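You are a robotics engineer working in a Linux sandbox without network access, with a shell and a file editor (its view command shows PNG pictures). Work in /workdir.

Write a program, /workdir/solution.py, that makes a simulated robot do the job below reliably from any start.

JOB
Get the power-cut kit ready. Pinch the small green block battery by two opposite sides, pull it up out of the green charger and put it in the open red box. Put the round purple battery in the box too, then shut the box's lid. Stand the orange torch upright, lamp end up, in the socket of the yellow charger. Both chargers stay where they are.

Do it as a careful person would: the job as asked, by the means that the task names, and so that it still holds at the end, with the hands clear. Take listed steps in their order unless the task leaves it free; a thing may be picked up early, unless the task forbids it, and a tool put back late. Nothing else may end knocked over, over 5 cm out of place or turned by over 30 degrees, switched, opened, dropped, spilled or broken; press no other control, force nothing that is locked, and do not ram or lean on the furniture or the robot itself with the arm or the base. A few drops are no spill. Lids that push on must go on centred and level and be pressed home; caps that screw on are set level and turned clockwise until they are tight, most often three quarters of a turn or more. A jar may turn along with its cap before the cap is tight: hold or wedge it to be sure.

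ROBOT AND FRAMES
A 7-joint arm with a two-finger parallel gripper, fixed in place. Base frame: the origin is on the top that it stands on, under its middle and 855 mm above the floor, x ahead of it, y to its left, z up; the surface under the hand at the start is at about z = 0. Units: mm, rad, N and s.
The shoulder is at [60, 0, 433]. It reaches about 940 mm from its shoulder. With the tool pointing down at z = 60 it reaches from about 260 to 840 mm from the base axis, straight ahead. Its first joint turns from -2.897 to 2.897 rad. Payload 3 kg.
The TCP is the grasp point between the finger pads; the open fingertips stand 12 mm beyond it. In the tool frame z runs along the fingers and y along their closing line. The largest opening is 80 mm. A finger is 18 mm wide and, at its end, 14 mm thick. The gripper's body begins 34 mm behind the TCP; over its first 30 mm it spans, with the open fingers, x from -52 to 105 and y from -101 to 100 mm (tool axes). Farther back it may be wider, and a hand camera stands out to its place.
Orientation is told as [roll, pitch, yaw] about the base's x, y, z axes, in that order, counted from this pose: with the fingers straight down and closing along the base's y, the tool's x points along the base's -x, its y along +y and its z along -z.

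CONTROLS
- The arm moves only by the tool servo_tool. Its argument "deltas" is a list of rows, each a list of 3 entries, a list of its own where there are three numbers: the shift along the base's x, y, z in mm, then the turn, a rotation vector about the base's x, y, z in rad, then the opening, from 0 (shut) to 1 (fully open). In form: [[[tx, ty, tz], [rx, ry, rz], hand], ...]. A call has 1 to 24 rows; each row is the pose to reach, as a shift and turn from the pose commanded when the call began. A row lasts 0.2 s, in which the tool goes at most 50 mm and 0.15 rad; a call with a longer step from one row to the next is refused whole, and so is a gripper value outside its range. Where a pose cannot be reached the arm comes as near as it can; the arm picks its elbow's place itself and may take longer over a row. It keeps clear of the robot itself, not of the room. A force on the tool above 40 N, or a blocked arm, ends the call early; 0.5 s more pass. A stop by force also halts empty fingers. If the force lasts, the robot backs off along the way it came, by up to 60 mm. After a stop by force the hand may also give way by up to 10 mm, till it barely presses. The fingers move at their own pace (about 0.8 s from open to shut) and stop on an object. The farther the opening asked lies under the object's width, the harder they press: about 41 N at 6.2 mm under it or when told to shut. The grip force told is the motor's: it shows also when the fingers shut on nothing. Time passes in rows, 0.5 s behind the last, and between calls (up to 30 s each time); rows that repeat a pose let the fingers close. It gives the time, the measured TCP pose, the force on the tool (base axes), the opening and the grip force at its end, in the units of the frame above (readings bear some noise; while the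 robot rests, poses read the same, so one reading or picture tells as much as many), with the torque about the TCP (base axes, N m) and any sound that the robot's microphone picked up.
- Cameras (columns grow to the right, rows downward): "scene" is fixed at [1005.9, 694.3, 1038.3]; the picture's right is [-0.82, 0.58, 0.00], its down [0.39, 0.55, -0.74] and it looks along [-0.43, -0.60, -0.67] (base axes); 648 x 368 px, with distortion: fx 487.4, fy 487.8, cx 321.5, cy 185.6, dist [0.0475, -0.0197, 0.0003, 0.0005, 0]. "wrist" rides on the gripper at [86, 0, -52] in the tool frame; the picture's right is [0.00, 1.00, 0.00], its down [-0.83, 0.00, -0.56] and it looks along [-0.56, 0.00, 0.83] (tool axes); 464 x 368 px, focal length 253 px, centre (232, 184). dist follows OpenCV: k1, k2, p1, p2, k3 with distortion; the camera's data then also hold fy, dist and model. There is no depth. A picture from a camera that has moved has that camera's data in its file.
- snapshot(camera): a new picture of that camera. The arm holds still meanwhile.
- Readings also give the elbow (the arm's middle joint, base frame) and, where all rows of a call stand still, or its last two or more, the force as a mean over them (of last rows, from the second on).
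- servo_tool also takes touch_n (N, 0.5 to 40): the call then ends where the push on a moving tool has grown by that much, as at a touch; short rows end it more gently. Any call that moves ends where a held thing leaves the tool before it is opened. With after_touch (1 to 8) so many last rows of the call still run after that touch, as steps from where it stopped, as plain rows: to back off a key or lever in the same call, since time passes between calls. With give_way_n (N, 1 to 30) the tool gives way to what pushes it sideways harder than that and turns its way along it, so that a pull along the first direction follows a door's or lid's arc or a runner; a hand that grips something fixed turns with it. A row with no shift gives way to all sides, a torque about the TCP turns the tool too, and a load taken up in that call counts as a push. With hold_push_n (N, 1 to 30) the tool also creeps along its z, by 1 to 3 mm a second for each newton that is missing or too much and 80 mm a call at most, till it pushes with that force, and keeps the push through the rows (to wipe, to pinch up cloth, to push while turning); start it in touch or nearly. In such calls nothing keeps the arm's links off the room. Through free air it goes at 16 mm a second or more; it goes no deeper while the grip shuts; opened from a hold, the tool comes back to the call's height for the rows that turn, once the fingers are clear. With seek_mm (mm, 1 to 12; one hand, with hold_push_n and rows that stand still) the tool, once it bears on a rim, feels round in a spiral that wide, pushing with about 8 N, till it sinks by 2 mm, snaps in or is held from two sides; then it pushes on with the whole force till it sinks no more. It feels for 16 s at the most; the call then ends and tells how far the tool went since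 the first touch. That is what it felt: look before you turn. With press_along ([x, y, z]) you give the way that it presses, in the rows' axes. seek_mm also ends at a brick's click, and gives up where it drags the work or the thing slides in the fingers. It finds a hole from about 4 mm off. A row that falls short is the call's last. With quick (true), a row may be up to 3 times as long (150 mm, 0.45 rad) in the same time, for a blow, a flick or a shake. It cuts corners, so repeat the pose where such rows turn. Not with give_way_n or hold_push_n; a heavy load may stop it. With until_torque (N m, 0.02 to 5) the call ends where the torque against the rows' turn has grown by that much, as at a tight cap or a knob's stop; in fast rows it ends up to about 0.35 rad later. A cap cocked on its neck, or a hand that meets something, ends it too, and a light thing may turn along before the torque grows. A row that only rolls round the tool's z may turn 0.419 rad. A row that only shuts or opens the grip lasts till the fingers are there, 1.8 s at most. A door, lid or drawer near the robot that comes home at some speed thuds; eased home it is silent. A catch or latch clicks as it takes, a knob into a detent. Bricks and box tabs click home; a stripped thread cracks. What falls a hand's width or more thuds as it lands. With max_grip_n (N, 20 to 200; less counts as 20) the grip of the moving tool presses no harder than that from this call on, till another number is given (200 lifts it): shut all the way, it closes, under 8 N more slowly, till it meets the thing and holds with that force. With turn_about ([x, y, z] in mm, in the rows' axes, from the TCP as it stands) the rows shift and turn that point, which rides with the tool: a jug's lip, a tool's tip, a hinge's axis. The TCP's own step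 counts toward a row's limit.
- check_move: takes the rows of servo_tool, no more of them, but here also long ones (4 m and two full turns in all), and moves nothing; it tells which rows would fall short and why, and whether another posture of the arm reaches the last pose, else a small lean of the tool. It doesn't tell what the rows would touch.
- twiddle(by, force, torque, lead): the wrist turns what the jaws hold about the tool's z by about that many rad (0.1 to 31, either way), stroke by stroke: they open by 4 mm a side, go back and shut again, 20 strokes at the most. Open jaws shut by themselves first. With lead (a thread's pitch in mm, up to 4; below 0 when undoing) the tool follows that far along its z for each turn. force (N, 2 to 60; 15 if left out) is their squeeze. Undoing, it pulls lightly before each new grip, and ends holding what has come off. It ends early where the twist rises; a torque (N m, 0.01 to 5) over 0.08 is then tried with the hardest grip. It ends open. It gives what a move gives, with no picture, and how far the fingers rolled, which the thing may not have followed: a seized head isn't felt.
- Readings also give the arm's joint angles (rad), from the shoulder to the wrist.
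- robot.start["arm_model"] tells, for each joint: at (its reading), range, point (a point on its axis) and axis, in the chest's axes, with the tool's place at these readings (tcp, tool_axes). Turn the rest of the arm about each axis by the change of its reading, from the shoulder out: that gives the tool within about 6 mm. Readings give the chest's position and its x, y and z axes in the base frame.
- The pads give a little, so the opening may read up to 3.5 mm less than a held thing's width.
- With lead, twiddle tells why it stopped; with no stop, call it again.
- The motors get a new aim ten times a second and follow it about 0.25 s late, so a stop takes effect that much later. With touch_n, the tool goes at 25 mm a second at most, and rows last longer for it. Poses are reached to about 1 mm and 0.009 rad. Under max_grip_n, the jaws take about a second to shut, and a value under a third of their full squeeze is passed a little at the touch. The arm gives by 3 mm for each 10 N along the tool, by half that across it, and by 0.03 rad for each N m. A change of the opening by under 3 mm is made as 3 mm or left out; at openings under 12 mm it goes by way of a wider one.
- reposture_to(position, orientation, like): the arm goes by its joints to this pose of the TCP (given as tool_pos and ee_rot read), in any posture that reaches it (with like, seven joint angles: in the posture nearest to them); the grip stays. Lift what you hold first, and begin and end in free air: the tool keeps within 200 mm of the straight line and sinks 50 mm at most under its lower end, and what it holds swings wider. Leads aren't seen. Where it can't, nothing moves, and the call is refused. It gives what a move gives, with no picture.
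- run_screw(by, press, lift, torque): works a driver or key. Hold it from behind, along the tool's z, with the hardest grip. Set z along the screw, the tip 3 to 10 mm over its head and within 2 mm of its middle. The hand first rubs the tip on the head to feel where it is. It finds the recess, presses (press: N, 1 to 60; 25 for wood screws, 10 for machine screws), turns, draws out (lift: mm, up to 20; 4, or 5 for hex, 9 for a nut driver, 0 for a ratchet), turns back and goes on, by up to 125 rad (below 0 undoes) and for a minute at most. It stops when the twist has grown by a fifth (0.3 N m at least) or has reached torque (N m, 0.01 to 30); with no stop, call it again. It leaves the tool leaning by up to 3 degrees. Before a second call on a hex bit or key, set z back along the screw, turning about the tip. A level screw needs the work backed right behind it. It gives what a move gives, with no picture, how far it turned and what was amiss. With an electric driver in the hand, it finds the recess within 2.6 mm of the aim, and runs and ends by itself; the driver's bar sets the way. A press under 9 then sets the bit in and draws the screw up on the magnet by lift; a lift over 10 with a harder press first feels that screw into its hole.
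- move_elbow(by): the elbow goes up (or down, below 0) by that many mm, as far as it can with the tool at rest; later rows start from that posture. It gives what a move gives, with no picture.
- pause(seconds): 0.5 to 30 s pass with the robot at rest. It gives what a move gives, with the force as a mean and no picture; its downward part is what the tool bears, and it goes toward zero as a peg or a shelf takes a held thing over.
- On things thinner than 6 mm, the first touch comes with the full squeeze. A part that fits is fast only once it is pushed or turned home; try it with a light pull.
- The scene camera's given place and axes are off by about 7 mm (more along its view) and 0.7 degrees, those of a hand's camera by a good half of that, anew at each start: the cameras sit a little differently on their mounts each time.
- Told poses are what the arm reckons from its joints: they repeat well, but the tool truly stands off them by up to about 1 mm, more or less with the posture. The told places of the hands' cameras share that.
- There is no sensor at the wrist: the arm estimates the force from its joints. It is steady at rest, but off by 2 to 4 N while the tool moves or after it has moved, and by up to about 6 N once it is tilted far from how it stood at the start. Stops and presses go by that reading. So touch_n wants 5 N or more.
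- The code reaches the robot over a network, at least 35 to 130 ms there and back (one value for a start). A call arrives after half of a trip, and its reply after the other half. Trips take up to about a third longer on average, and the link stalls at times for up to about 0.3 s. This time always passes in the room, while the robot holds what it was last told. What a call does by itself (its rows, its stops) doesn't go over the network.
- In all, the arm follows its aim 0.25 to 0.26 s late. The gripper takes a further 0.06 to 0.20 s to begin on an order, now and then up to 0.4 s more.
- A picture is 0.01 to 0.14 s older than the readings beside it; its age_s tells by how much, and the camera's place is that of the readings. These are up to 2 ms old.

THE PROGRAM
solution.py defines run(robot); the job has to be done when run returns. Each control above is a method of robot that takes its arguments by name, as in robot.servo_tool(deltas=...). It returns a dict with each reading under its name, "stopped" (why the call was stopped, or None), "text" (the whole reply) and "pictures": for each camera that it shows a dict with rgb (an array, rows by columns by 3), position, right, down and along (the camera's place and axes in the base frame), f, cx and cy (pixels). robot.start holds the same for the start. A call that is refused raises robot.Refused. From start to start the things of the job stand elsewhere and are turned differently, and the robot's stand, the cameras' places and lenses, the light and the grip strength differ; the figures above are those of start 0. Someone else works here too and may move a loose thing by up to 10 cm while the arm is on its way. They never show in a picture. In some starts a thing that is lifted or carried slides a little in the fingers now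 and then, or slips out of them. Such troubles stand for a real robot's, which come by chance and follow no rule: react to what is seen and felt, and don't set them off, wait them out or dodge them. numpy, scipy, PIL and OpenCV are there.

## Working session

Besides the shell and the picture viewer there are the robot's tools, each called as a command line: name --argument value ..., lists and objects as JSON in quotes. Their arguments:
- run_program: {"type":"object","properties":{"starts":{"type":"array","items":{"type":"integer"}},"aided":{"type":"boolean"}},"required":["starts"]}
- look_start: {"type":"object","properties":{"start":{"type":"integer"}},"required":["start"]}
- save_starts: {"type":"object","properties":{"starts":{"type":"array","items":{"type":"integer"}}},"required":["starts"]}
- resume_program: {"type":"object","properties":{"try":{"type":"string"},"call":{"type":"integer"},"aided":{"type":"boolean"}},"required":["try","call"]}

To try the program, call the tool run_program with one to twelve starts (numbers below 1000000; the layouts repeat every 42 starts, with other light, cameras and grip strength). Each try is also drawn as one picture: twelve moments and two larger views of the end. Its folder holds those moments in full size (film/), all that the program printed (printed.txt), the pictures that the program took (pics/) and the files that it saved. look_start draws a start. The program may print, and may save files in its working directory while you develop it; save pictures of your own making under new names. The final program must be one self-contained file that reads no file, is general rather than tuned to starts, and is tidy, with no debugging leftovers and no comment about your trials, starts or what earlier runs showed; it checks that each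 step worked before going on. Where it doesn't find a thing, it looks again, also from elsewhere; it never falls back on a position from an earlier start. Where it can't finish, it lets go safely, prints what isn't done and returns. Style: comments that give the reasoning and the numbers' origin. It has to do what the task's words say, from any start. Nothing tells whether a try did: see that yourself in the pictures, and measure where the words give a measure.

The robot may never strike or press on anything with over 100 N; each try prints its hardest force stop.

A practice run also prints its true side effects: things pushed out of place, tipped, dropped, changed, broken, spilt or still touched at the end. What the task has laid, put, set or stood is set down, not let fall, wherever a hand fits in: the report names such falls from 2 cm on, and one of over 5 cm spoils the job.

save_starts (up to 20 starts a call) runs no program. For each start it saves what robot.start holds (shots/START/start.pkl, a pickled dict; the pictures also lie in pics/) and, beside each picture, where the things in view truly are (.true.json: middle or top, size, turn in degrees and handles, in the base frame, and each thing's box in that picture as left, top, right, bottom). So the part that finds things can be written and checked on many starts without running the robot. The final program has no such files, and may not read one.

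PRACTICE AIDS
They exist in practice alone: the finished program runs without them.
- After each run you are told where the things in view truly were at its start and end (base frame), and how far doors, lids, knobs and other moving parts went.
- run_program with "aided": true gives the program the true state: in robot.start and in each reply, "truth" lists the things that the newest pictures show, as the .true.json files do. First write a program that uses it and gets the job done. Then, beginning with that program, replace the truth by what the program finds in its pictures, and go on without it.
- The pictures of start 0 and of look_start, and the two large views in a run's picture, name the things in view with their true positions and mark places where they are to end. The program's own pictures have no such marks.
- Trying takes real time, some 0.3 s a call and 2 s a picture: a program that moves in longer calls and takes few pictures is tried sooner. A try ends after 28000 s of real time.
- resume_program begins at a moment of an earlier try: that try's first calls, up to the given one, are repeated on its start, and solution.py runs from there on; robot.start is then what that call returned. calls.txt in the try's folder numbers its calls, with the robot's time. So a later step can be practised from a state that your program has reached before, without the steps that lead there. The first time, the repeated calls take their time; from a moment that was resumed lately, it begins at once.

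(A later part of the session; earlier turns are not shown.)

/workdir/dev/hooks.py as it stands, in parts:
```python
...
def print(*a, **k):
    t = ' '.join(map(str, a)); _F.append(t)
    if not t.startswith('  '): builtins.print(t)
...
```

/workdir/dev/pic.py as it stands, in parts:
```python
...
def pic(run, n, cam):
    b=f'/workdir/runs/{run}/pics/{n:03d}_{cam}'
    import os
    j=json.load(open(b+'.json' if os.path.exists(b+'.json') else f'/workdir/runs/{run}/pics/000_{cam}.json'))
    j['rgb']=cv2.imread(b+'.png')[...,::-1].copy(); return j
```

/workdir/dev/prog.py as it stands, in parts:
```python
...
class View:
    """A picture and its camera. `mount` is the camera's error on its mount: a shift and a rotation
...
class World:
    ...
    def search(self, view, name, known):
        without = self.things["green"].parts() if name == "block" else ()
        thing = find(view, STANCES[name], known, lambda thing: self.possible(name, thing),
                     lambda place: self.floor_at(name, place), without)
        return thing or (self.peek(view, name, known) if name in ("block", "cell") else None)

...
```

```bash
cd /workdir; cat dev/common.py dev/pic.py dev/rp.sh dev/t_replay.py dev/inbox.py; ls runs | tail -25; ls shots | wc -l; ls runs/030_start1039 runs/030_start1039/pics | head -40; nproc
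```

```text
import pickle, json, numpy as np, cv2, glob, os
def load(s):
    d=pickle.load(open(f'/workdir/shots/{s}/start.pkl','rb'))
    t={}
    for c in ('scene','wrist'):
        for th in json.load(open(f'/workdir/shots/{s}/pics/000_{c}.true.json'))['things']:
            t.setdefault(th['name'],th)
    return d,t
"""load a saved picture of a run as robot picture dict"""
import json, glob, numpy as np, cv2
def pic(run, n, cam):
    b=f'/workdir/runs/{run}/pics/{n:03d}_{cam}'
    import os
    j=json.load(open(b+'.json' if os.path.exists(b+'.json') else f'/workdir/runs/{run}/pics/000_{cam}.json'))
    j['rgb']=cv2.imread(b+'.png')[...,::-1].copy(); return j
export OMP_NUM_THREADS=1 OPENBLAS_NUM_THREADS=1; R=$(cd ../runs; ls -d $@); A=$(echo $R | tr ' ' '\n' | awk 'NR%2'); B=$(echo $R | tr ' ' '\n' | awk 'NR%2==0'); (python t_replay.py $A > r1.txt 2>&1 & python t_replay.py $B > r2.txt 2>&1; wait); cat r1.txt r2.txt | sort
"""replays the logged survey pictures through the present World: python t_replay.py RUNS"""
import sys,pickle,io,contextlib
from prog import *
import prog as P
src=open('hooks.py').read()
exec(src[src.index('_TRUTH = {}'):src.index('class _Spy')].replace('time.process_time()','0').replace("print(f'      TRUE","(f'      TRUE"))
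def err(name,t):
    if name not in _TRUTH: return 0
    T=_TRUTH[name];c=t.origin+(86*t.axes[:,2] if name=='torch' else 0);return np.hypot(c[0]-T[0],c[1]-T[1])
class R:
    Refused=Exception
    def snapshot(s,camera): return s.q.pop(0)
FAR=[None]
_cs=World.calibrate_scene
def cs(w,v,far,near): FAR[0]=far;_cs(w,v,far,near)
World.calibrate_scene=cs
for run in sys.argv[1:]:
    if not __import__('os').path.exists(f'/workdir/runs/{run}/log.pkl'): continue
    L=pickle.load(open(f'/workdir/runs/{run}/log.pkl','rb'));_TRUTH.clear()
    obs=[];st=L[0][1]
    for a,b in zip(L,L[1:]):
        if a[0]=='servo': st=a[1]
        if a[0]=='servo' and 'deltas' in a[2] and a[2]['deltas'][-1][2]==0: break
        if a[0]==b[0]=='snap' and a[2]['camera']=='scene' and b[2]['camera']=='wrist': obs.append((a[1],{**st,**b[1]}))
    for a,b in obs[:3][::-1]: _truth(a);_truth(b)
    r=R();r.start=L[0][1];_truth(r.start);job=Job(r);w=job.world
    def over(): return max((err(n,t)-t.doubt,n) for n,t in w.things.items() if n!='block' and t.doubt<LOST)
    def roomerr(): 
        g,y=_TRUTH['green'],_TRUTH['yellow'];return np.hypot(w.room.x-g[0],w.room.y-g[1])-w.room.doubt
    out=[f'{max(err(n,t) for n,t in w.things.items()):.0f}/r{roomerr():.0f}'];worst=over();wr=roomerr()
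    for k,(a,b) in enumerate(obs):
        if k==6: w.surveyed=True;w.set_slot(True);out.append(f"| g{err('green',w.things['green']):.1f} y{err('yellow',w.things['yellow']):.1f} d{w.doubts['wrist']:.1f} |")
        r.q=[a,b];job.arm.read(b);_truth(a);_truth(b);job.observe();worst=max(worst,over());wr=max(wr,roomerr())
        e=[err(n,t) for n,t in FAR[0].items()];out.append(f'{np.median(e):.0f}' if e else '-')
    print(run.replace('start',''),' '.join(out),f"ds{w.doubts['scene']:.0f} over {worst[0]:.0f} {worst[1]} room {wr:.0f}",flush=True)
"""Contact sheet: for each run, the last wrist picture with the purple cell in it, and the end view."""
import sys, glob, os
import numpy as np, cv2
tiles=[]
for run in sys.argv[1:]:
    best=None
    for f in sorted(glob.glob(run+'/pics/*_wrist.png')):
        im=cv2.imread(f); hsv=cv2.cvtColor(im,cv2.COLOR_BGR2HSV)
        p=((hsv[...,0]>125)&(hsv[...,0]<165)&(hsv[...,1]>70)&(hsv[...,2]>20)).astype(np.uint8)
        p=cv2.morphologyEx(p,cv2.MORPH_OPEN,np.ones((5,5),np.uint8))
        red=(((hsv[...,0]<6)|(hsv[...,0]>172))&(hsv[...,1]>110)).mean()
        if 60<p.sum()<1500 and 0.04<red<0.24: best=(f,im,np.argwhere(p).mean(0))
    f,im,c=best
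    im=(255*(im/255.)**0.7).astype(np.uint8)
    im=cv2.resize(im,(400,317))
    cv2.putText(im,os.path.basename(run)[9:]+' '+os.path.basename(f)[:3],(5,20),0,0.7,(0,255,255),2)
    tiles.append(im)
while len(tiles)%4: tiles.append(np.zeros_like(tiles[0]))
cv2.imwrite('/tmp/inbox.png',np.vstack([np.hstack(tiles[i:i+4]) for i in range(0,len(tiles),4)]))
024_start1022
025_start1017
026_start0
027_start21
028_start455
029_start1023
029_start1024
029_start1025
029_start1026
029_start1027
029_start1028
029_start1029
029_start1030
029_start1031
029_start1032
030_start1033
030_start1034
030_start1035
030_start1036
030_start1037
030_start1038
030_start1039
030_start1040
030_start1041
030_start1042
46
runs/030_start1039:
calls.txt
film
film.png
pics
printed.txt
solution.py

runs/030_start1039/pics:
000_scene.json
000_scene.png
000_wrist.json
000_wrist.png
002_scene.json
002_scene.png
003_wrist.json
003_wrist.png
005_scene.json
005_scene.png
006_wrist.json
006_wrist.png
008_scene.json
008_scene.png
009_wrist.json
009_wrist.png
011_scene.json
011_scene.png
012_wrist.json
012_wrist.png
016_scene.json
016_scene.png
017_wrist.json
017_wrist.png
019_scene.json
019_scene.png
020_wrist.json
020_wrist.png
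022_scene.json
022_scene.png
023_wrist.json
2
```

```bash
cd /workdir; sed -n 172,260p src/p5_job.py; sed -n 545,595p src/p5_job.py; cat dev/t_find.py; python dev/inbox.py runs/030_start103[3-8] runs/030_start104*
```

```text
    def survey(self):
        """Finds the room, and calibrates both cameras on the chargers."""
        world, arm = self.world, self.arm
        # Without a charger the room is unknown, but the air above the box is free.
        for yaw in (0, 0.7, -0.7, 1.4, -1.4):
            if world.room:
                break
            box = world.things.get("box")
            spot = box.place if box else 420 * heading(np.arctan2(arm.pose[1], arm.pose[0]))
            arm.go(pose_at([*spot[:2], 340], 0, 0.2 * bool(yaw), yaw))
            self.observe()
        if not world.room:
            raise Setback("neither charger is to be seen")
        for side, name in ((0, "green"), (-PI / 2, "green"), (-PI / 2, "yellow"), (0, "yellow"),
                           (PI / 2, "yellow"), (PI / 2, "green")):
            self.look_at(world.room.at([CHARGER_SPACING * (name == "yellow"), 15, 20]), 240,
                         world.room.yaw + side + np.array([0, -0.3, 0.3]), name)
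        for name in CHARGERS:
            if not world.sighted(name):
                self.locate(name)
        world.surveyed = True
        world.set_slot(True)

    def take_stock(self, needed, doubt=14):
        """Before each attempt at a step: frees the hand unless it holds what the step needs, and
        looks at whatever has been lost sight of or is in more than that doubt."""
        world, arm = self.world, self.arm
        if arm.dropped:
            load, arm.dropped = arm.dropped, None
            foot = load.foot(arm.pose)
            self.fallen[load.name] = load.thing(arm.pose).origin[2]
            world.things[load.name] = Thing(load.stance, *foot[:2], 0).lost()
            if load.name == "block" and world.floor_at("block", foot[:2]) == SOCKET_FLOOR:
                world.set_slot(True)
            self.observe()

        def missing():
            return [name for name in world.watched if not (arm.load and arm.load.name == name)
                    and (name not in world.things or world.things[name].doubt > doubt)]

        if arm.load and (arm.load.name != needed or any(
                world.things[name].doubt == LOST for name in missing())):
            self.set_aside()
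        for name in world.watched:
            if not arm.load and name in missing():
                self.locate(name)

    # Taking and putting

    def pick(self, name):
        """Pinches a thing and lifts it."""
        world, arm = self.world, self.arm
        planned = world.things[name]
        touching = ["green" if planned.floor == SOCKET_FLOOR else "table"]
        planners = [self.planner([grip_way(planned, grip, *option) for option in grip.options],
                                 grip.costs, grip.opening - self.daring, target=name,
                                 touching=touching) for grip in planned.stance.grips]
        k, chosen = self.travel(*planners)
        # A last look from close by, since the thing may have been moved meanwhile.
        self.observe()
        thing, grip, opening = world.things[name], planned.stance.grips[k], planners[k].opening
        vague = thing.doubt > world.doubts["wrist"] + 6.5
        if vague:
            self.locate(name)
        if (vague or thing.stance is not planned.stance
                or np.linalg.norm(thing.place - planned.place) > 8
                or abs(wrap(thing.yaw - planned.yaw)) > 0.15):
            raise Setback(f"the {name} lies elsewhere than planned")
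        way = np.array(grip_way(thing, grip, *grip.options[chosen]))
        way[:, 5] += arm.pose[5] - way[0, 5] + wrap(way[0, 5] - arm.pose[5])
        above, at, lifted, *righting = way
        arm.go(above)
        if arm.feel(at, 9) and arm.pose[2] > at[2] + 4:
            arm.go(above)
            self.locate(name)
            raise Setback(f"the fingers met something on the way down to the {name}")
        arm.set_fingers(0)
        if "green" in world.watched and name == "block":
            world.set_slot(False)
        # The pads give, so the opening may read up to 3.5 mm less than the width.
        if not -5 < arm.width - grip.width < 3:
            arm.set_fingers(opening)
            arm.go(above)
            world.things[name] = thing.lost()
            raise Setback(f"the fingers did not close on the {name}")
        del world.things[name]
        arm.load, rise, at = Load(name, thing, arm.pose, grip), lifted[2] - at[2], arm.pose
        if righting:
            arm.load.stance, arm.load.up = TORCH_UP, arm.load.axes[:, 2]
    def see_through(self, aim, step, needs=None):
        """Attempts a step until it has worked, and tells whether it has."""
        no_way, attempts, self.daring = None, 24, 0.0
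        while attempts > 0:
            try:
                if self.world.surveyed:
                    self.take_stock(needs)
                if no_way:
                    blocked, no_way = no_way, None
                    self.make_room(blocked)
                    self.take_stock(needs)
                step()
                return True
            except Setback as setback:
                print(f"{aim}: {setback}")
                attempts -= setback.attempts
                no_way = setback if isinstance(setback, NoWay) else None
        return False

    def let_go(self):
        """Sets a load down, on a free spot or else right below, and lifts the hand clear."""
        arm = self.arm
        for put_down in (self.set_aside, self.set_down_here):
            try:
                if arm.load:
                    put_down()
            except Setback as setback:
                print(f"letting go: {setback}")

    def set_down_here(self):
        arm = self.arm
        self.lower(shifted(arm.pose, -arm.load.foot(arm.pose)[2] * UP), 0)
        self.release(0.0)


def run(robot):
    job = Job(robot)
    steps = [("finding the chargers", job.survey),
             # To 5 mm, since a vague place makes for a large obstacle on a crowded table.
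             ("finding the other things", lambda: job.take_stock(None, 5)),
             ("the block battery in the box", lambda: job.stow("block"), "block"),
             ("the round battery in the box", lambda: job.stow("cell"), "cell"),
             ("the lid shut", job.shut_lid),
             ("the torch in its charger", job.charge_torch, "torch"),
             ("the hand clear", job.withdraw)]
    for number, step in enumerate(steps):
        if not job.see_through(*step):
            job.let_go()
            print("Not done:", ", ".join(aim for aim, *_ in steps[number:]))
            return
    print("Done.")
from common import *
import time,sys
exec(''.join(open(f'../src/{n}.py').read() for n in('p0_head','p1_shapes','p2_vision')))
def truth_of(t):
    g=t['charged spare battery'];y=t['torch charger cradle'];T=t['orange torch'];D=t['torch battery'];B=t['lunch box']
    r=np.radians
    return {'green':(*g['centre'][:2],r(g['yaw'])+PI),'yellow':(*y['top'][:2],r(y['yaw'])+PI),'torch':(*T['centre'][:2],0),'cell':(*D['centre'][:2],r(D['yaw'])+PI/2),'box':(*B['centre'][:2],r(B['yaw']))}
if __name__=='__main__':
  for s in range(46):
    d,t=load(s);tr=truth_of(t);line=f'{s:2d}'
    for cam in('scene','wrist'):
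        t0=time.time();v=View(d['pictures'][cam],np.zeros(6),5)
        for n in tr:
            f=find(v,STANCES[n],None,lambda p:250<np.hypot(p[0]-60,p[1])<980)
            if f is None: line+=f' {n[0]}:   --   '
            else: line+=f' {n[0]}:{np.hypot(f.x-tr[n][0],f.y-tr[n][1]):3.0f}/{np.degrees(wrap(f.yaw-tr[n][2])):4.0f}'+('' if f.stance is STANCES[n][0] else '!')
        line+=f' {time.time()-t0:.1f}s |'
    print(line)
```

View /tmp/inbox.png

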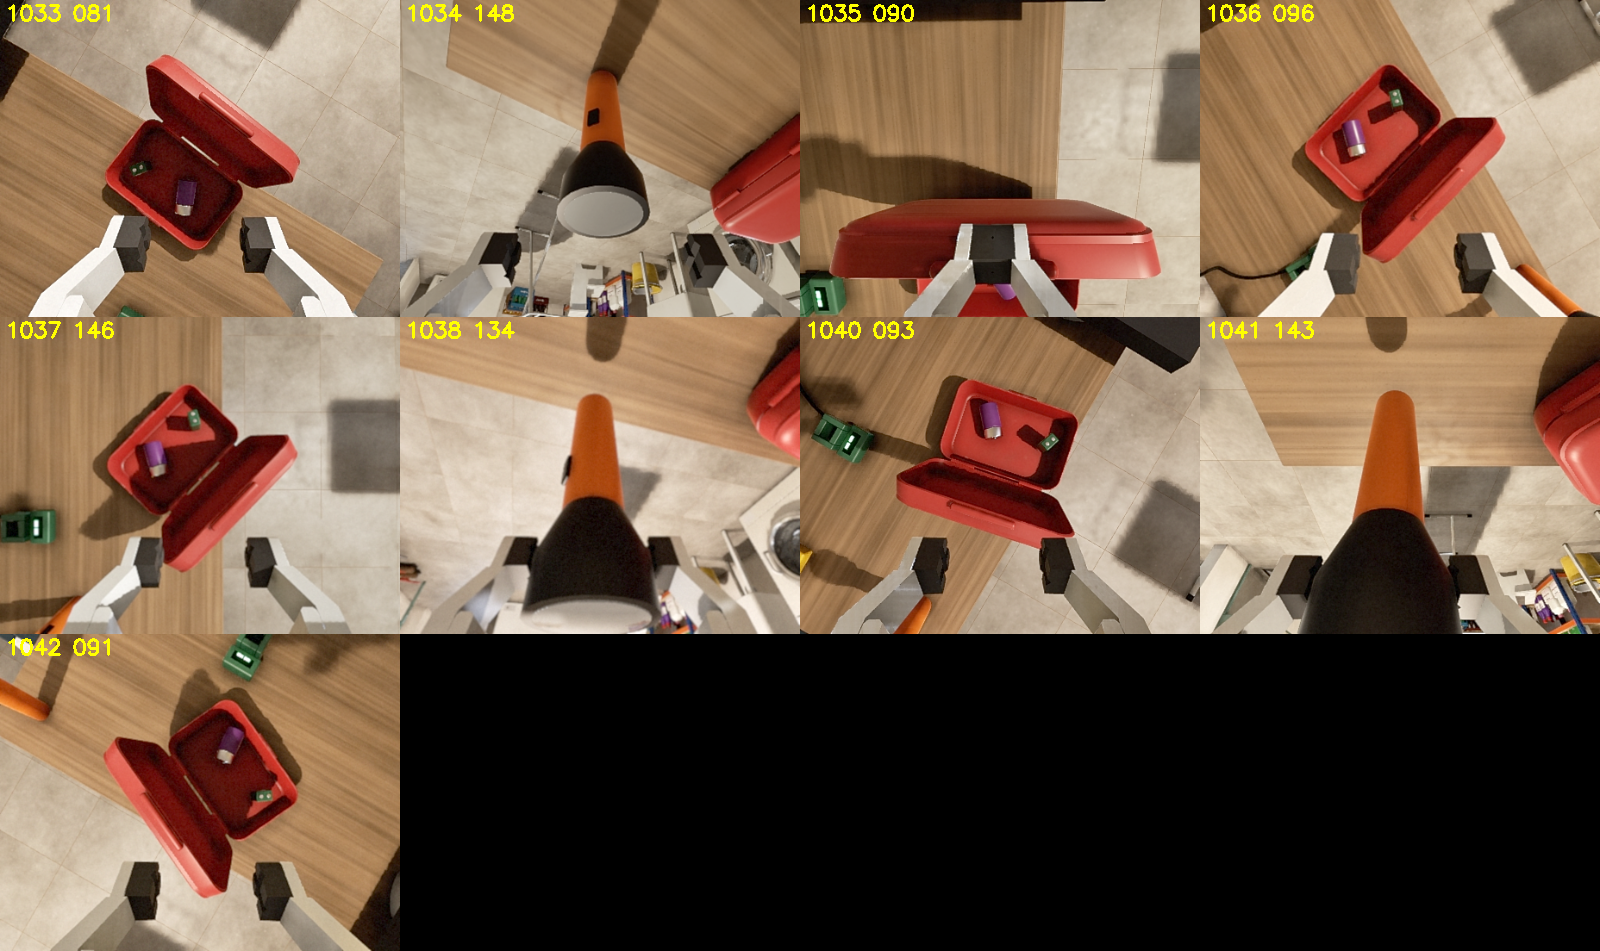

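```bash
cd /workdir; cat > dev/inbox.py <<'EOF'
"""Contact sheet: for each run, the last wrist picture with the purple cell surrounded by the box's red."""
import sys, glob, os
import numpy as np, cv2
tiles=[]
for run in sys.argv[1:]:
    best=None
    for f in sorted(glob.glob(run+'/pics/*_wrist.png')):
        im=cv2.imread(f); hsv=cv2.cvtColor(im,cv2.COLOR_BGR2HSV)
        p=((hsv[...,0]>125)&(hsv[...,0]<170)&(hsv[...,1]>70)&(hsv[...,2]>15)).astype(np.uint8)
        p=cv2.morphologyEx(p,cv2.MORPH_OPEN,np.ones((5,5),np.uint8))
        red=(((hsv[...,0]<6)|(hsv[...,0]>172))&(hsv[...,1]>110))
        n,lab,st,c=cv2.connectedComponentsWithStats(p)
        for k in range(1,n):
            if not 40<st[k,4]<1200: continue
            ring=(cv2.dilate((lab==k).astype(np.uint8),np.ones((25,25),np.uint8))>0)&(lab!=k)
            if red[ring].mean()>0.6 and red.mean()<0.3 and c[k][1]<290: best=(f,im,c[k])
    if best is None: print('none for',run); continue
    f,im,c=best
    x,y=np.clip(c.astype(int)-[110,100],0,[464-220,368-200])
    im=(255*(im[y:y+200,x:x+220]/255.)**0.7).astype(np.uint8)
    im=cv2.resize(im,(264,240))
    cv2.putText(im,os.path.basename(run)[9:]+' '+os.path.basename(f)[:3],(5,20),0,0.6,(0,255,255),2)
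    tiles.append(im)
n=min(len(tiles),5)
while len(tiles)%n: tiles.append(np.zeros_like(tiles[0]))
cv2.imwrite('/tmp/inbox.png',np.vstack([np.hstack(tiles[i:i+n]) for i in range(0,len(tiles),n)]))
EOF
python dev/inbox.py runs/030_start103[458] runs/030_start1041
```

```text
(no output)
```

View /tmp/inbox.png

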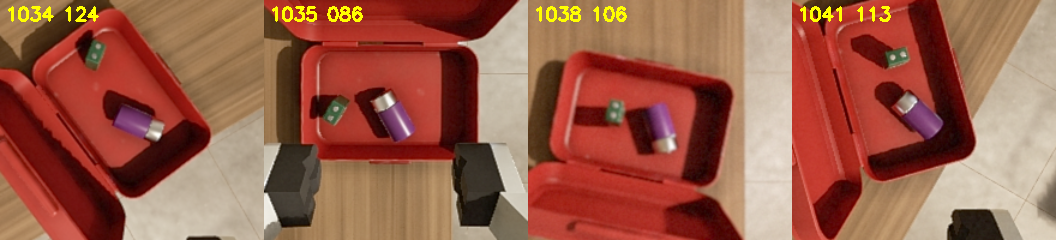

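```bash
cd /workdir/dev; cat > t_cast.py <<'EOF'
import glob,os,cv2,numpy as np,re
seen={}
for run in sorted(glob.glob('../runs/*_start*')):
    s=int(re.search(r'start(\d+)',run).group(1))
    if os.path.exists(run+'/pics/000_scene.png') and len(glob.glob(run+'/pics/*_wrist.png'))>3: seen[s]=run
rows=[]
for s,run in sorted(seen.items()):
    out=[s]
    for cam in('scene','wrist'):
        W=[];Y=[];G=[]
        for f in sorted(glob.glob(run+f'/pics/*_{cam}.png'))[:7]:
            rgb=cv2.GaussianBlur(cv2.imread(f)[...,::-1].astype(np.float32)/255,(0,0),0.7);h=cv2.cvtColor(rgb,cv2.COLOR_RGB2HSV)
            w=(h[...,0]>19)&(h[...,0]<36)&(h[...,1]>0.45)&(h[...,1]<0.79)&(h[...,2]>0.12);W.append(h[w])
        W=np.vstack(W);m=np.median(W,0);p=np.percentile(W[:,1],[2,98])
        out+=[*m,*p]
    rows.append(out)
R=np.array(rows);np.set_printoptions(precision=2,suppress=True,linewidth=150)
print(len(R));print(np.percentile(R[:,1:],[0,5,25,50,75,95,100],axis=0));print(R[R[:,0]==1039])
print(R[np.argsort(-R[:,7])[:8]]);print(R[np.argsort(R[:,8])[:8]])
EOF
python t_cast.py
python - <<'EOF'
import cv2,numpy as np
r='/workdir/runs/030_start1039/pics/'
a=[cv2.imread(r+f) for f in('000_wrist.png','003_wrist.png','006_wrist.png')]
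b=cv2.imread(r+'000_scene.png')
top=np.hstack(a);bot=np.zeros_like(top);bot[:b.shape[0],:b.shape[1]]=b[:368]
c=cv2.imread(r+'009_wrist.png');bot[:,-464:]=c
cv2.imwrite('/tmp/a.png',np.vstack([top,bot]))
EOF
```

```text
76
[[25.45  0.59  0.34  0.45  0.71 25.18  0.55  0.39  0.46  0.74]
 [26.6   0.6   0.37  0.46  0.71 26.94  0.58  0.42  0.47  0.75]
 [27.71  0.62  0.39  0.47  0.74 27.66  0.6   0.45  0.48  0.77]
 [28.16  0.63  0.42  0.48  0.75 28.39  0.62  0.47  0.48  0.77]
 [28.71  0.64  0.45  0.49  0.76 28.84  0.63  0.5   0.49  0.78]
 [29.86  0.66  0.48  0.5   0.77 29.83  0.65  0.53  0.51  0.78]
 [30.72  0.68  0.52  0.51  0.78 32.36  0.67  0.58  0.53  0.78]]
[[1039.     27.16    0.64    0.41    0.48    0.74   27.26    0.62    0.52    0.51    0.75]]
[[ 425.     27.87    0.64    0.46    0.47    0.74   25.18    0.67    0.56    0.48    0.77]
 [  30.     28.02    0.64    0.37    0.47    0.76   26.83    0.67    0.5     0.47    0.77]
 [1030.     27.33    0.67    0.39    0.47    0.75   27.      0.66    0.43    0.48    0.78]
 [  40.     29.12    0.63    0.37    0.48    0.77   27.04    0.65    0.48    0.48    0.77]
 [  39.     28.92    0.63    0.42    0.49    0.76   27.85    0.64    0.49    0.48    0.78]
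 [1023.     28.3     0.63    0.44    0.51    0.73   27.18    0.64    0.44    0.49    0.77]
 [1021.     25.45    0.68    0.42    0.46    0.75   28.24    0.64    0.46    0.49    0.77]
 [   7.     29.28    0.62    0.42    0.47    0.71   27.65    0.64    0.45    0.49    0.75]]
[[1028.     30.72    0.6     0.41    0.5     0.71   30.73    0.59    0.39    0.48    0.78]
 [1018.     28.15    0.63    0.39    0.48    0.75   28.24    0.62    0.4     0.47    0.77]
 [1035.     29.04    0.65    0.38    0.48    0.77   29.19    0.62    0.41    0.49    0.77]
 [  21.     27.71    0.64    0.43    0.47    0.77   29.81    0.61    0.42    0.48    0.77]
 [1010.     26.89    0.66    0.39    0.47    0.76   29.9     0.57    0.42    0.47    0.77]
 [  37.     27.9     0.62    0.37    0.47    0.75   28.53    0.62    0.42    0.48    0.76]
 [  38.     28.14    0.63    0.47    0.46    0.76   29.78    0.6     0.42    0.48    0.78]
 [1004.     28.28    0.65    0.4     0.46    0.75   30.46    0.58    0.43    0.47    0.77]]
```

View /tmp/a.png

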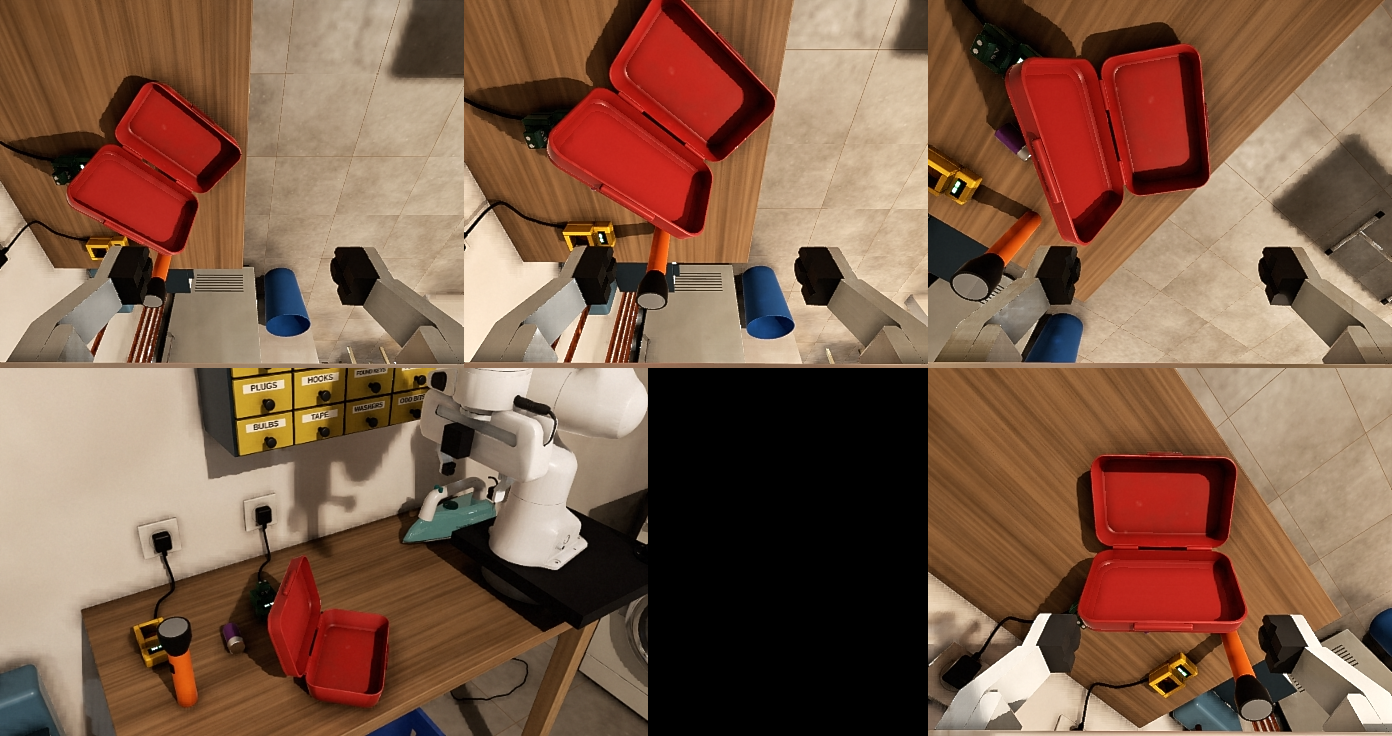

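```bash
cd /workdir; cat src/p0_head.py | sed -n 1,46p; sed -n 1,217p src/p1_shapes.py
```

```text
"""Get the power-cut kit ready: both batteries into the box, lid shut, torch into its charger.

Each thing is found by fitting its known shape to its coloured outline in the pictures. Every move
is first traced with a model of the arm against the things and the room, since the arm does not
keep clear of them by itself. Each step looks, acts and checks, and begins anew if the check fails.

Lengths are in mm, angles in rad. A tool pose is (x, y, z, roll, pitch, yaw) as the robot reads it,
with the yaw unwrapped, so that a straight line between two poses respects the last joint's range.
"""
import itertools

import cv2
import numpy as np
from scipy.ndimage import map_coordinates
from scipy.spatial.transform import Rotation

PI = np.pi
UP = np.array([0.0, 0.0, 1.0])


def turn(axis, angle):
    """Rotation matrix about axis 0, 1 or 2; an array of angles gives an array of matrices."""
    cos, sin = np.cos(angle), np.sin(angle)
    i, j = (axis + 1) % 3, (axis + 2) % 3
    matrix = np.zeros(np.shape(angle) + (3, 3))
    matrix[..., axis, axis] = 1
    matrix[..., i, i] = matrix[..., j, j] = cos
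    matrix[..., j, i], matrix[..., i, j] = sin, -sin
    return matrix


def heading(angle):
    return np.array([np.cos(angle), np.sin(angle), 0.0])


def wrap(angle):
    return (angle + PI) % (2 * PI) - PI


def placed(points, x, y, yaw, z=0.0):
    return np.asarray(points, float) @ turn(2, yaw).T + [x, y, z]


def local(points, x, y, yaw):
    return (np.asarray(points, float) - [x, y, 0]) @ turn(2, yaw)


# ------------------------------------------------------------------------------------ shapes
# Sizes are measured on the things in close-up pictures, and by touch.

BOX_FLOOR = 4.5            # top of the box's floor
HINGE = np.array([0.0, 71.0, 45.0])  # in the box's frame: x along the hinge, y toward it
LID_TOP = 30.0             # the lid's outer face above the hinge; shut, it lies at z = 75
SOCKET_FLOOR = 13.0        # of both chargers
SOCKET_RIM = 34.0
CHARGER_SPACING = 240.0    # from the green charger's slot to the yellow one's socket
FULL_OPENING = 80.0
LOST = 100.0               # the doubt of a thing that has been moved or has fallen


def lathe(*profile):
    """Corner points of a body of revolution about z, from (radius, z) pairs."""
    angles = np.arange(24) * PI / 12
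    return np.vstack([np.c_[r * np.cos(angles), r * np.sin(angles), np.full(24, z)]
                      for r, z in profile])


def slab(half_x, y0, y1, corner, *levels):
    """Corner points of a block with round corners, from (z, inset) pairs."""
    centres = [(half_x - corner, y1 - corner), (corner - half_x, y1 - corner),
               (corner - half_x, y0 + corner), (half_x - corner, y0 + corner)]
    return np.array([np.array([x, y, z]) + (corner - inset) * heading((k + step / 4) * PI / 2)
                     for k, (x, y) in enumerate(centres)
                     for z, inset in levels for step in range(5)])


class Solid:
    """An obstacle: the box from `low` to `high`, its x-y section grown by `radius`."""

    def __init__(self, name, low, high, radius=0.0, margin=6.0):
        self.name, self.radius, self.margin = name, radius, margin
        self.centre, self.half = np.add(high, low) / 2, np.subtract(high, low) / 2
        self.axes = np.eye(3)

    def moved(self, axes, shift, doubt=0.0):
        """The solid turned and shifted, and grown by a doubt of its place on the table."""
        half = self.half + doubt * np.linalg.norm((axes @ self.axes)[:2], axis=0)
        solid = Solid(self.name, -half, half, self.radius, self.margin)
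        solid.centre, solid.axes = axes @ self.centre + shift, axes @ self.axes
        return solid


class Shape:
    """A thing in its own frame: convex parts of its colour, solids to keep clear of, parts of the
    colour `trim` that may cover the former, and balls (z, radius) that enclose it when carried."""

    def __init__(self, colour, parts, solids, trim=None, covers=(), balls=()):
        self.colour, self.parts, self.solids = colour, parts, solids
        self.trim, self.covers, self.balls = trim, covers, balls


class Stance:
    """A way for a shape to rest: tipped by `axes` and shifted by `shift`. `turns` is how many yaws
    are tried to find it, 0 where yaw makes no difference. `grips` lists how it can be pinched."""

    def __init__(self, name, shape, turns, axes=np.eye(3), shift=(0, 0, 0), grips=()):
        self.name, self.shape, self.turns, self.grips = name, shape, turns, grips
        self.axes, self.shift = axes, np.array(shift, float)


class Grip:
    """A pinch across `width`. The hand may be turned by any of `yaws` from the thing's yaw, lean by
    any of `pitches` and `rolls`, and be set off by any of `alongs` across the closing line, all
    best first; with `flip` it may also stand in these places turned half round. A thing that is
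    swung upright may be turned about the vertical by any of `twists` meanwhile.

    The thing's top is at `top`, and stands out by `reach` toward the side that the hand leans to.
    The pads' middle may go `depth` under the top, and still holds if the thing sinks by `play`."""

    def __init__(self, width, top, reach, yaws, pitches=(0.3, 0.5, 0, -0.3, 0.7, -0.45, 0.85),
                 alongs=(0, -6, 6), rolls=(0,), twists=(0,), flip=False, cost=0.0, depth=None,
                 play=0):
        self.width, self.top, self.reach = width, top, reach
        self.depth, self.play = depth or top / 2, play
        # 9 mm to spare at each side; the torch is easily tipped and gets all there is.
        self.opening = min(width + (18 if width < 50 else 28), FULL_OPENING)
        self.options, self.costs = [], []
        for yaw, roll, pitch, along, twist in itertools.product(yaws, rolls, pitches, alongs,
                                                                twists):
            for sign in (1, -1)[:1 + flip]:
                self.options.append((yaw + PI * (sign < 0), *sign * np.array([roll, pitch, along]),
                                     twist))
                self.costs.append(cost + 0.4 * pitches.index(pitch) + 2 * (along != alongs[0])
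                                  + 3 * (roll != 0) + abs(twist))


class Thing:
    """A thing as last seen: its stance and place, the level it rests on and the place's doubt."""

    def __init__(self, stance, x, y, yaw, floor=0.0, doubt=2.0):
        self.stance, self.shape = stance, stance.shape
        self.x, self.y, self.yaw, self.floor, self.doubt = x, y, yaw, floor, doubt
        self.place = np.array([x, y, floor])
        self.axes = turn(2, yaw) @ stance.axes
        self.origin = placed(stance.shift, x, y, yaw, floor)

    def at(self, point):
        """A point of the thing's level frame, in the base frame."""
        return placed(point, self.x, self.y, self.yaw, self.floor)

    def lost(self):
        return Thing(self.stance, self.x, self.y, self.yaw, self.floor, LOST)

    def parts(self):
        return [part @ self.axes.T + self.origin for part in self.shape.parts]

    def covers(self):
        return [part @ self.axes.T + self.origin for part in self.shape.covers]

    def solids(self):
        return [solid.moved(self.axes, self.origin, self.doubt) for solid in self.shape.solids]


def box_shape(lid_angle):
    """The lunch box, 210 x 138 x 43, with its lid open by that angle. Both halves are hollow."""
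    def walls(name, y, z0, z1, margin):
        return [Solid(name, (x0, y + y0, z0), (x1, y + y1, z1), margin=margin)
                for x0, x1, y0, y1 in ((-105, 105, -71, -65), (-105, 105, 65, 69),
                                       (-105, -101, -69, 69), (101, 105, -69, 69))]

    swing = turn(0, -lid_angle)
    lid = slab(105, -140, -2, 25, (2, 0), (21, 1), (LID_TOP, 12)) @ swing.T + HINGE
    lid_solids = walls("lid", -71, 0, LID_TOP - 4, 5)
    lid_solids.append(Solid("lid", (-97, -132, 22), (97, -10, LID_TOP), margin=5))
    return Shape("red", [slab(105, -69, 69, 25, (0, 6), (43, 0)), lid],
                 walls("box", 0, 0, 43, 2) + [solid.moved(swing, HINGE) for solid in lid_solids])


def charger_shape(colour, half_x, half_y, extra=()):
    """A socket round the origin and, toward +y and away from the wall, a lower panel with lamps."""
    socket = slab(half_x, -half_y, half_y, 1.5, (0, 0), (SOCKET_RIM, 0))
    panel = slab(29.4, half_y + 1, half_y + 34.3, 2.5, (0, 0), (21.2, 0))
    return Shape(colour, [socket, panel, *extra],
                 [Solid(colour, part.min(0), part.max(0)) for part in (socket, panel)])


BLOCK = Shape("green", [slab(13, -8.5, 8.5, 1.5, (-24.5, 0), (21, 0))],
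              [Solid("block", (-13, -8.5, -24.5), (13, 8.5, 24.5), margin=1)],
              balls=[(-13, 18), (10, 18)])
CELL = Shape("purple", [lathe((16.4, -29.5), (16.4, 12.6))],
             [Solid("cell", (0, 0, -29.5), (0, 0, 29.5), 16, margin=2)],
             "silver", [lathe((16.4, 12.6), (16.4, 28))], [(-16, 19), (0, 18), (16, 19)])
TORCH = Shape("orange", [lathe((15, 0), (17, 2), (17, 127))],
              [Solid("torch", (0, 0, 0), (0, 0, 124), 17, margin=8),
               Solid("torch", (0, 0, 124), (0, 0, 172), 26, margin=8)],
              "black", [lathe((17, 127), (26, 151), (26, 172))],
              [(11, 19), (38, 19), (66, 19), (94, 19), (122, 22), (152, 30)])
LAMPS = {"green": [(-6.9, 33.4, 23.4), (6.9, 33.4, 23.4)],
         "yellow": [(-6.9, 41.7, 23.4), (6.9, 41.7, 23.4)]}

# The room, from the green charger's slot: x toward the yellow charger, y away from the wall.
ROOM = Stance("fixed", Shape(None, [], [
    Solid("cabinet", (-432, -190, 335), (32, -8, 620)),
    *[Solid("cabinet", (x - 11, -8, 364), (x + 11, 16, 590))  # the drawers' knobs
      for x in (-31, -144, -257, -370)],
    Solid("wall", (-900, -400, 0), (900, -190, 1200)),
    Solid("plugs", (-105, -190, 0), (-55, -147, 150)),
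    Solid("plugs", (135, -190, 0), (185, -147, 150)),
    Solid("iron", (-600, -190, 0), (-330, 20, 150))]), 0)
TABLE_LOW, TABLE_HIGH = np.array([-330, -175]), np.array([355, 380])
# What is known in the base frame: the table's top, and the robot's stand, pole and column. The
# robot itself refuses postures that come within about 20 mm of the pole.
STAND = [Solid("table", (-1500, -1500, -100), (1500, 1500, 0), margin=4),
         Solid("stand", (-200, -160, 0), (150, 160, 100)),
         Solid("stand", (-165, 135, 0), (-165, 135, 1500), 28, margin=22),
         Solid("stand", (60, 0, 0), (60, 0, 300), 100, margin=0)]

ALL_ROUND = np.arange(24) * PI / 12
ALONG, ACROSS = (0, PI), (PI / 2, -PI / 2)  # the hand's x axis against the thing's
LAID = turn(1, PI / 2)                      # the own z axis along x
BLOCK_UP = Stance("standing", BLOCK, 4, shift=(0, 0, 24.5),
                  grips=[Grip(26, 49, 8.5, ACROSS, alongs=(0, -4, 4), play=20),
                         Grip(17, 49, 13, ALONG, cost=0.3, play=20)])
# It is held by the upper 21 mm of its head, which are straight. With the hand about upright, the
# hand's camera sees the whole torch and the socket under it.
TORCH_UP = Stance("standing", TORCH, 0, grips=[
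    Grip(52, 172, 26, ALL_ROUND, (-0.15, 0.1, -0.35, -0.55, 0.35, -0.7, -0.85, 0.7), [0],
         depth=20, play=32)])
# Should it slide those 32 mm and out, it has to land well under the fingertips, or the moving hand
# would tip it over. So its foot is carried 14 mm higher than that.
TORCH_LIFT = 46
# Lying, the torch rests on its foot and its head's rim, 10 mm wider and 151 mm farther along. With
# the first grip it is swung upright; the others serve to lay it down where the arm can do that.
TORCH_TILT = PI / 2 - 10 / 151
RIGHTING = Grip(52, 52, 86, [0], (0.85, 0.6, 0.35, 0.1), [72], twists=(0, -1.3, 1.3, -2.6, 2.6),
                play=26)
TORCH_DOWN = Stance("lying", TORCH, 16, turn(1, TORCH_TILT), (-86, 0, 16), [
    RIGHTING, Grip(34, 38, 86, [PI], [0], (10, 40, 65), (0, -0.25, 0.25), flip=True, cost=20),
    Grip(34, 36, 86, [PI], (0.3, 0.6, 0.85), [65], flip=True, cost=24),
    Grip(52, 52, 86, [0], (0.25, 0.55, 0.85), [72], flip=True, cost=24)])
GREEN_EMPTY = Stance("empty", charger_shape("green", 24.2, 19.2), 8)
GREEN_LOADED = Stance("loaded", charger_shape("green", 24.2, 19.2, [
    BLOCK.parts[0] + (24.5 + SOCKET_FLOOR) * UP]), 8)
BOX_DOWN = Stance("down", box_shape(0), 16)
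STANCES = {
    "green": [GREEN_LOADED],
    "yellow": [Stance("empty", charger_shape("yellow", 28.2, 28.7), 8)],
    # The lid's weight holds it open down to about 72 degrees; below that it swings shut.
    "box": [Stance("open", box_shape(np.radians(105)), 16), BOX_DOWN,
            Stance("raised", box_shape(np.radians(85)), 16)],
    "block": [BLOCK_UP,
              Stance("flat", BLOCK, 6, LAID @ turn(2, PI / 2), (0, 0, 8.5),
                     [Grip(26, 17, 24.5, ALONG), Grip(49, 17, 13, ACROSS, cost=1)]),
              Stance("on edge", BLOCK, 6, LAID, (0, 0, 13),
                     [Grip(17, 26, 24.5, ALONG), Grip(49, 26, 8.5, ACROSS, cost=1)])],
    "cell": [Stance("lying", CELL, 12, LAID, (0, 0, 16),
                    [Grip(32, 32, 29.5, ALONG, alongs=(0, -14, 14)),
                     Grip(59, 32, 16, ACROSS, cost=3)]),
             *[Stance("standing", CELL, 0, axes, (0, 0, 29.5),
                      [Grip(32, 59, 16, ALL_ROUND[::2], alongs=[0])])
               for axes in (np.eye(3), turn(0, PI))]],
    "torch": [TORCH_UP, TORCH_DOWN],
}
```

```bash
cd /workdir/dev; cat > /tmp/z.py <<'EOF'
import sys;sys.path.insert(0,'/workdir/dev')
from prog import *
from pic import pic
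np.set_printoptions(linewidth=200)
tiles=[]
for n,cam,(x,y) in ((6,'wrist',(40,15)),(3,'wrist',(45,100)),(0,'scene',(235,200)),(9,'wrist',(215,275)),(3,'wrist',(95,205)),(0,'scene',(120,240))):
    v=View(pic('030_start1039',n,cam),np.zeros(6),5)
    c=v.rgb[y:y+66,x:x+66];name='green' if len(tiles)<3 else 'yellow'
    a=(255*(c/255.)**(0.45 if name=='green' else 0.8)).astype(np.uint8)
    m=np.dstack([v.masks[name][y:y+66,x:x+66]*255]*3)
    tiles.append(cv2.resize(np.vstack([a,m]),None,fx=4,fy=4,interpolation=cv2.INTER_NEAREST)[...,::-1])
    if n==6:
        b=cv2.GaussianBlur(v.rgb.astype(np.float32),(0,0),0.7)
        for yy in range(25,75,7): print(' '.join('%2d,%2d,%2d|'%tuple(b[yy,xx]) for xx in range(42,100,6)))
cv2.imwrite('/tmp/a.png',np.hstack(tiles))
EOF
python /tmp/z.py
```

```text
57,35,16| 38,21, 8| 22,14, 6| 14,18, 6| 23,17, 8| 18, 7, 3| 18, 7, 3| 25,10, 3| 27,12, 4| 34,16, 5|
54,31,13| 39,22, 7| 11,10, 3|  7,10, 5|  8,12, 5| 21,20, 9|  9, 7, 3|  3, 0, 0| 14, 5, 2| 25,10, 3|
48,27, 9| 19,18, 5| 14,24,10|  4, 9, 2|  2, 4, 1|  3, 5, 2|  5, 7, 1|  9, 8, 2|  2, 2, 0|  6, 2, 0|
50,34,16| 13,19, 6| 14,18, 7| 19,35,21| 18,32,19|  2, 5, 3|  3, 5, 2|  1, 3, 1|  1, 4, 1| 13,22,10|
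46,33,15| 102,95,79| 14,22, 9| 20,30,19| 23,24,16|  1, 3, 1|  3, 5, 1|  3, 5, 3|  3, 7, 2|  9,18, 7|
57,33,13| 52,31,12| 12,18, 6| 11,19, 9|  4, 5, 2|  4, 6, 3| 22,30,22|  0, 2, 0| 113,128,117| 80,36,23|
94,60,31| 56,32,13| 42,23, 8| 30,24,10| 18,23,11| 16,25,16| 13,17,12| 122,71,56| 89,38,23| 172,39,28|
130,85,48| 60,34,14| 50,29,10| 42,24, 9| 30,16, 5| 20,12, 5| 65,18,12| 97,35,25| 90,24,14| 170,33,23|
```

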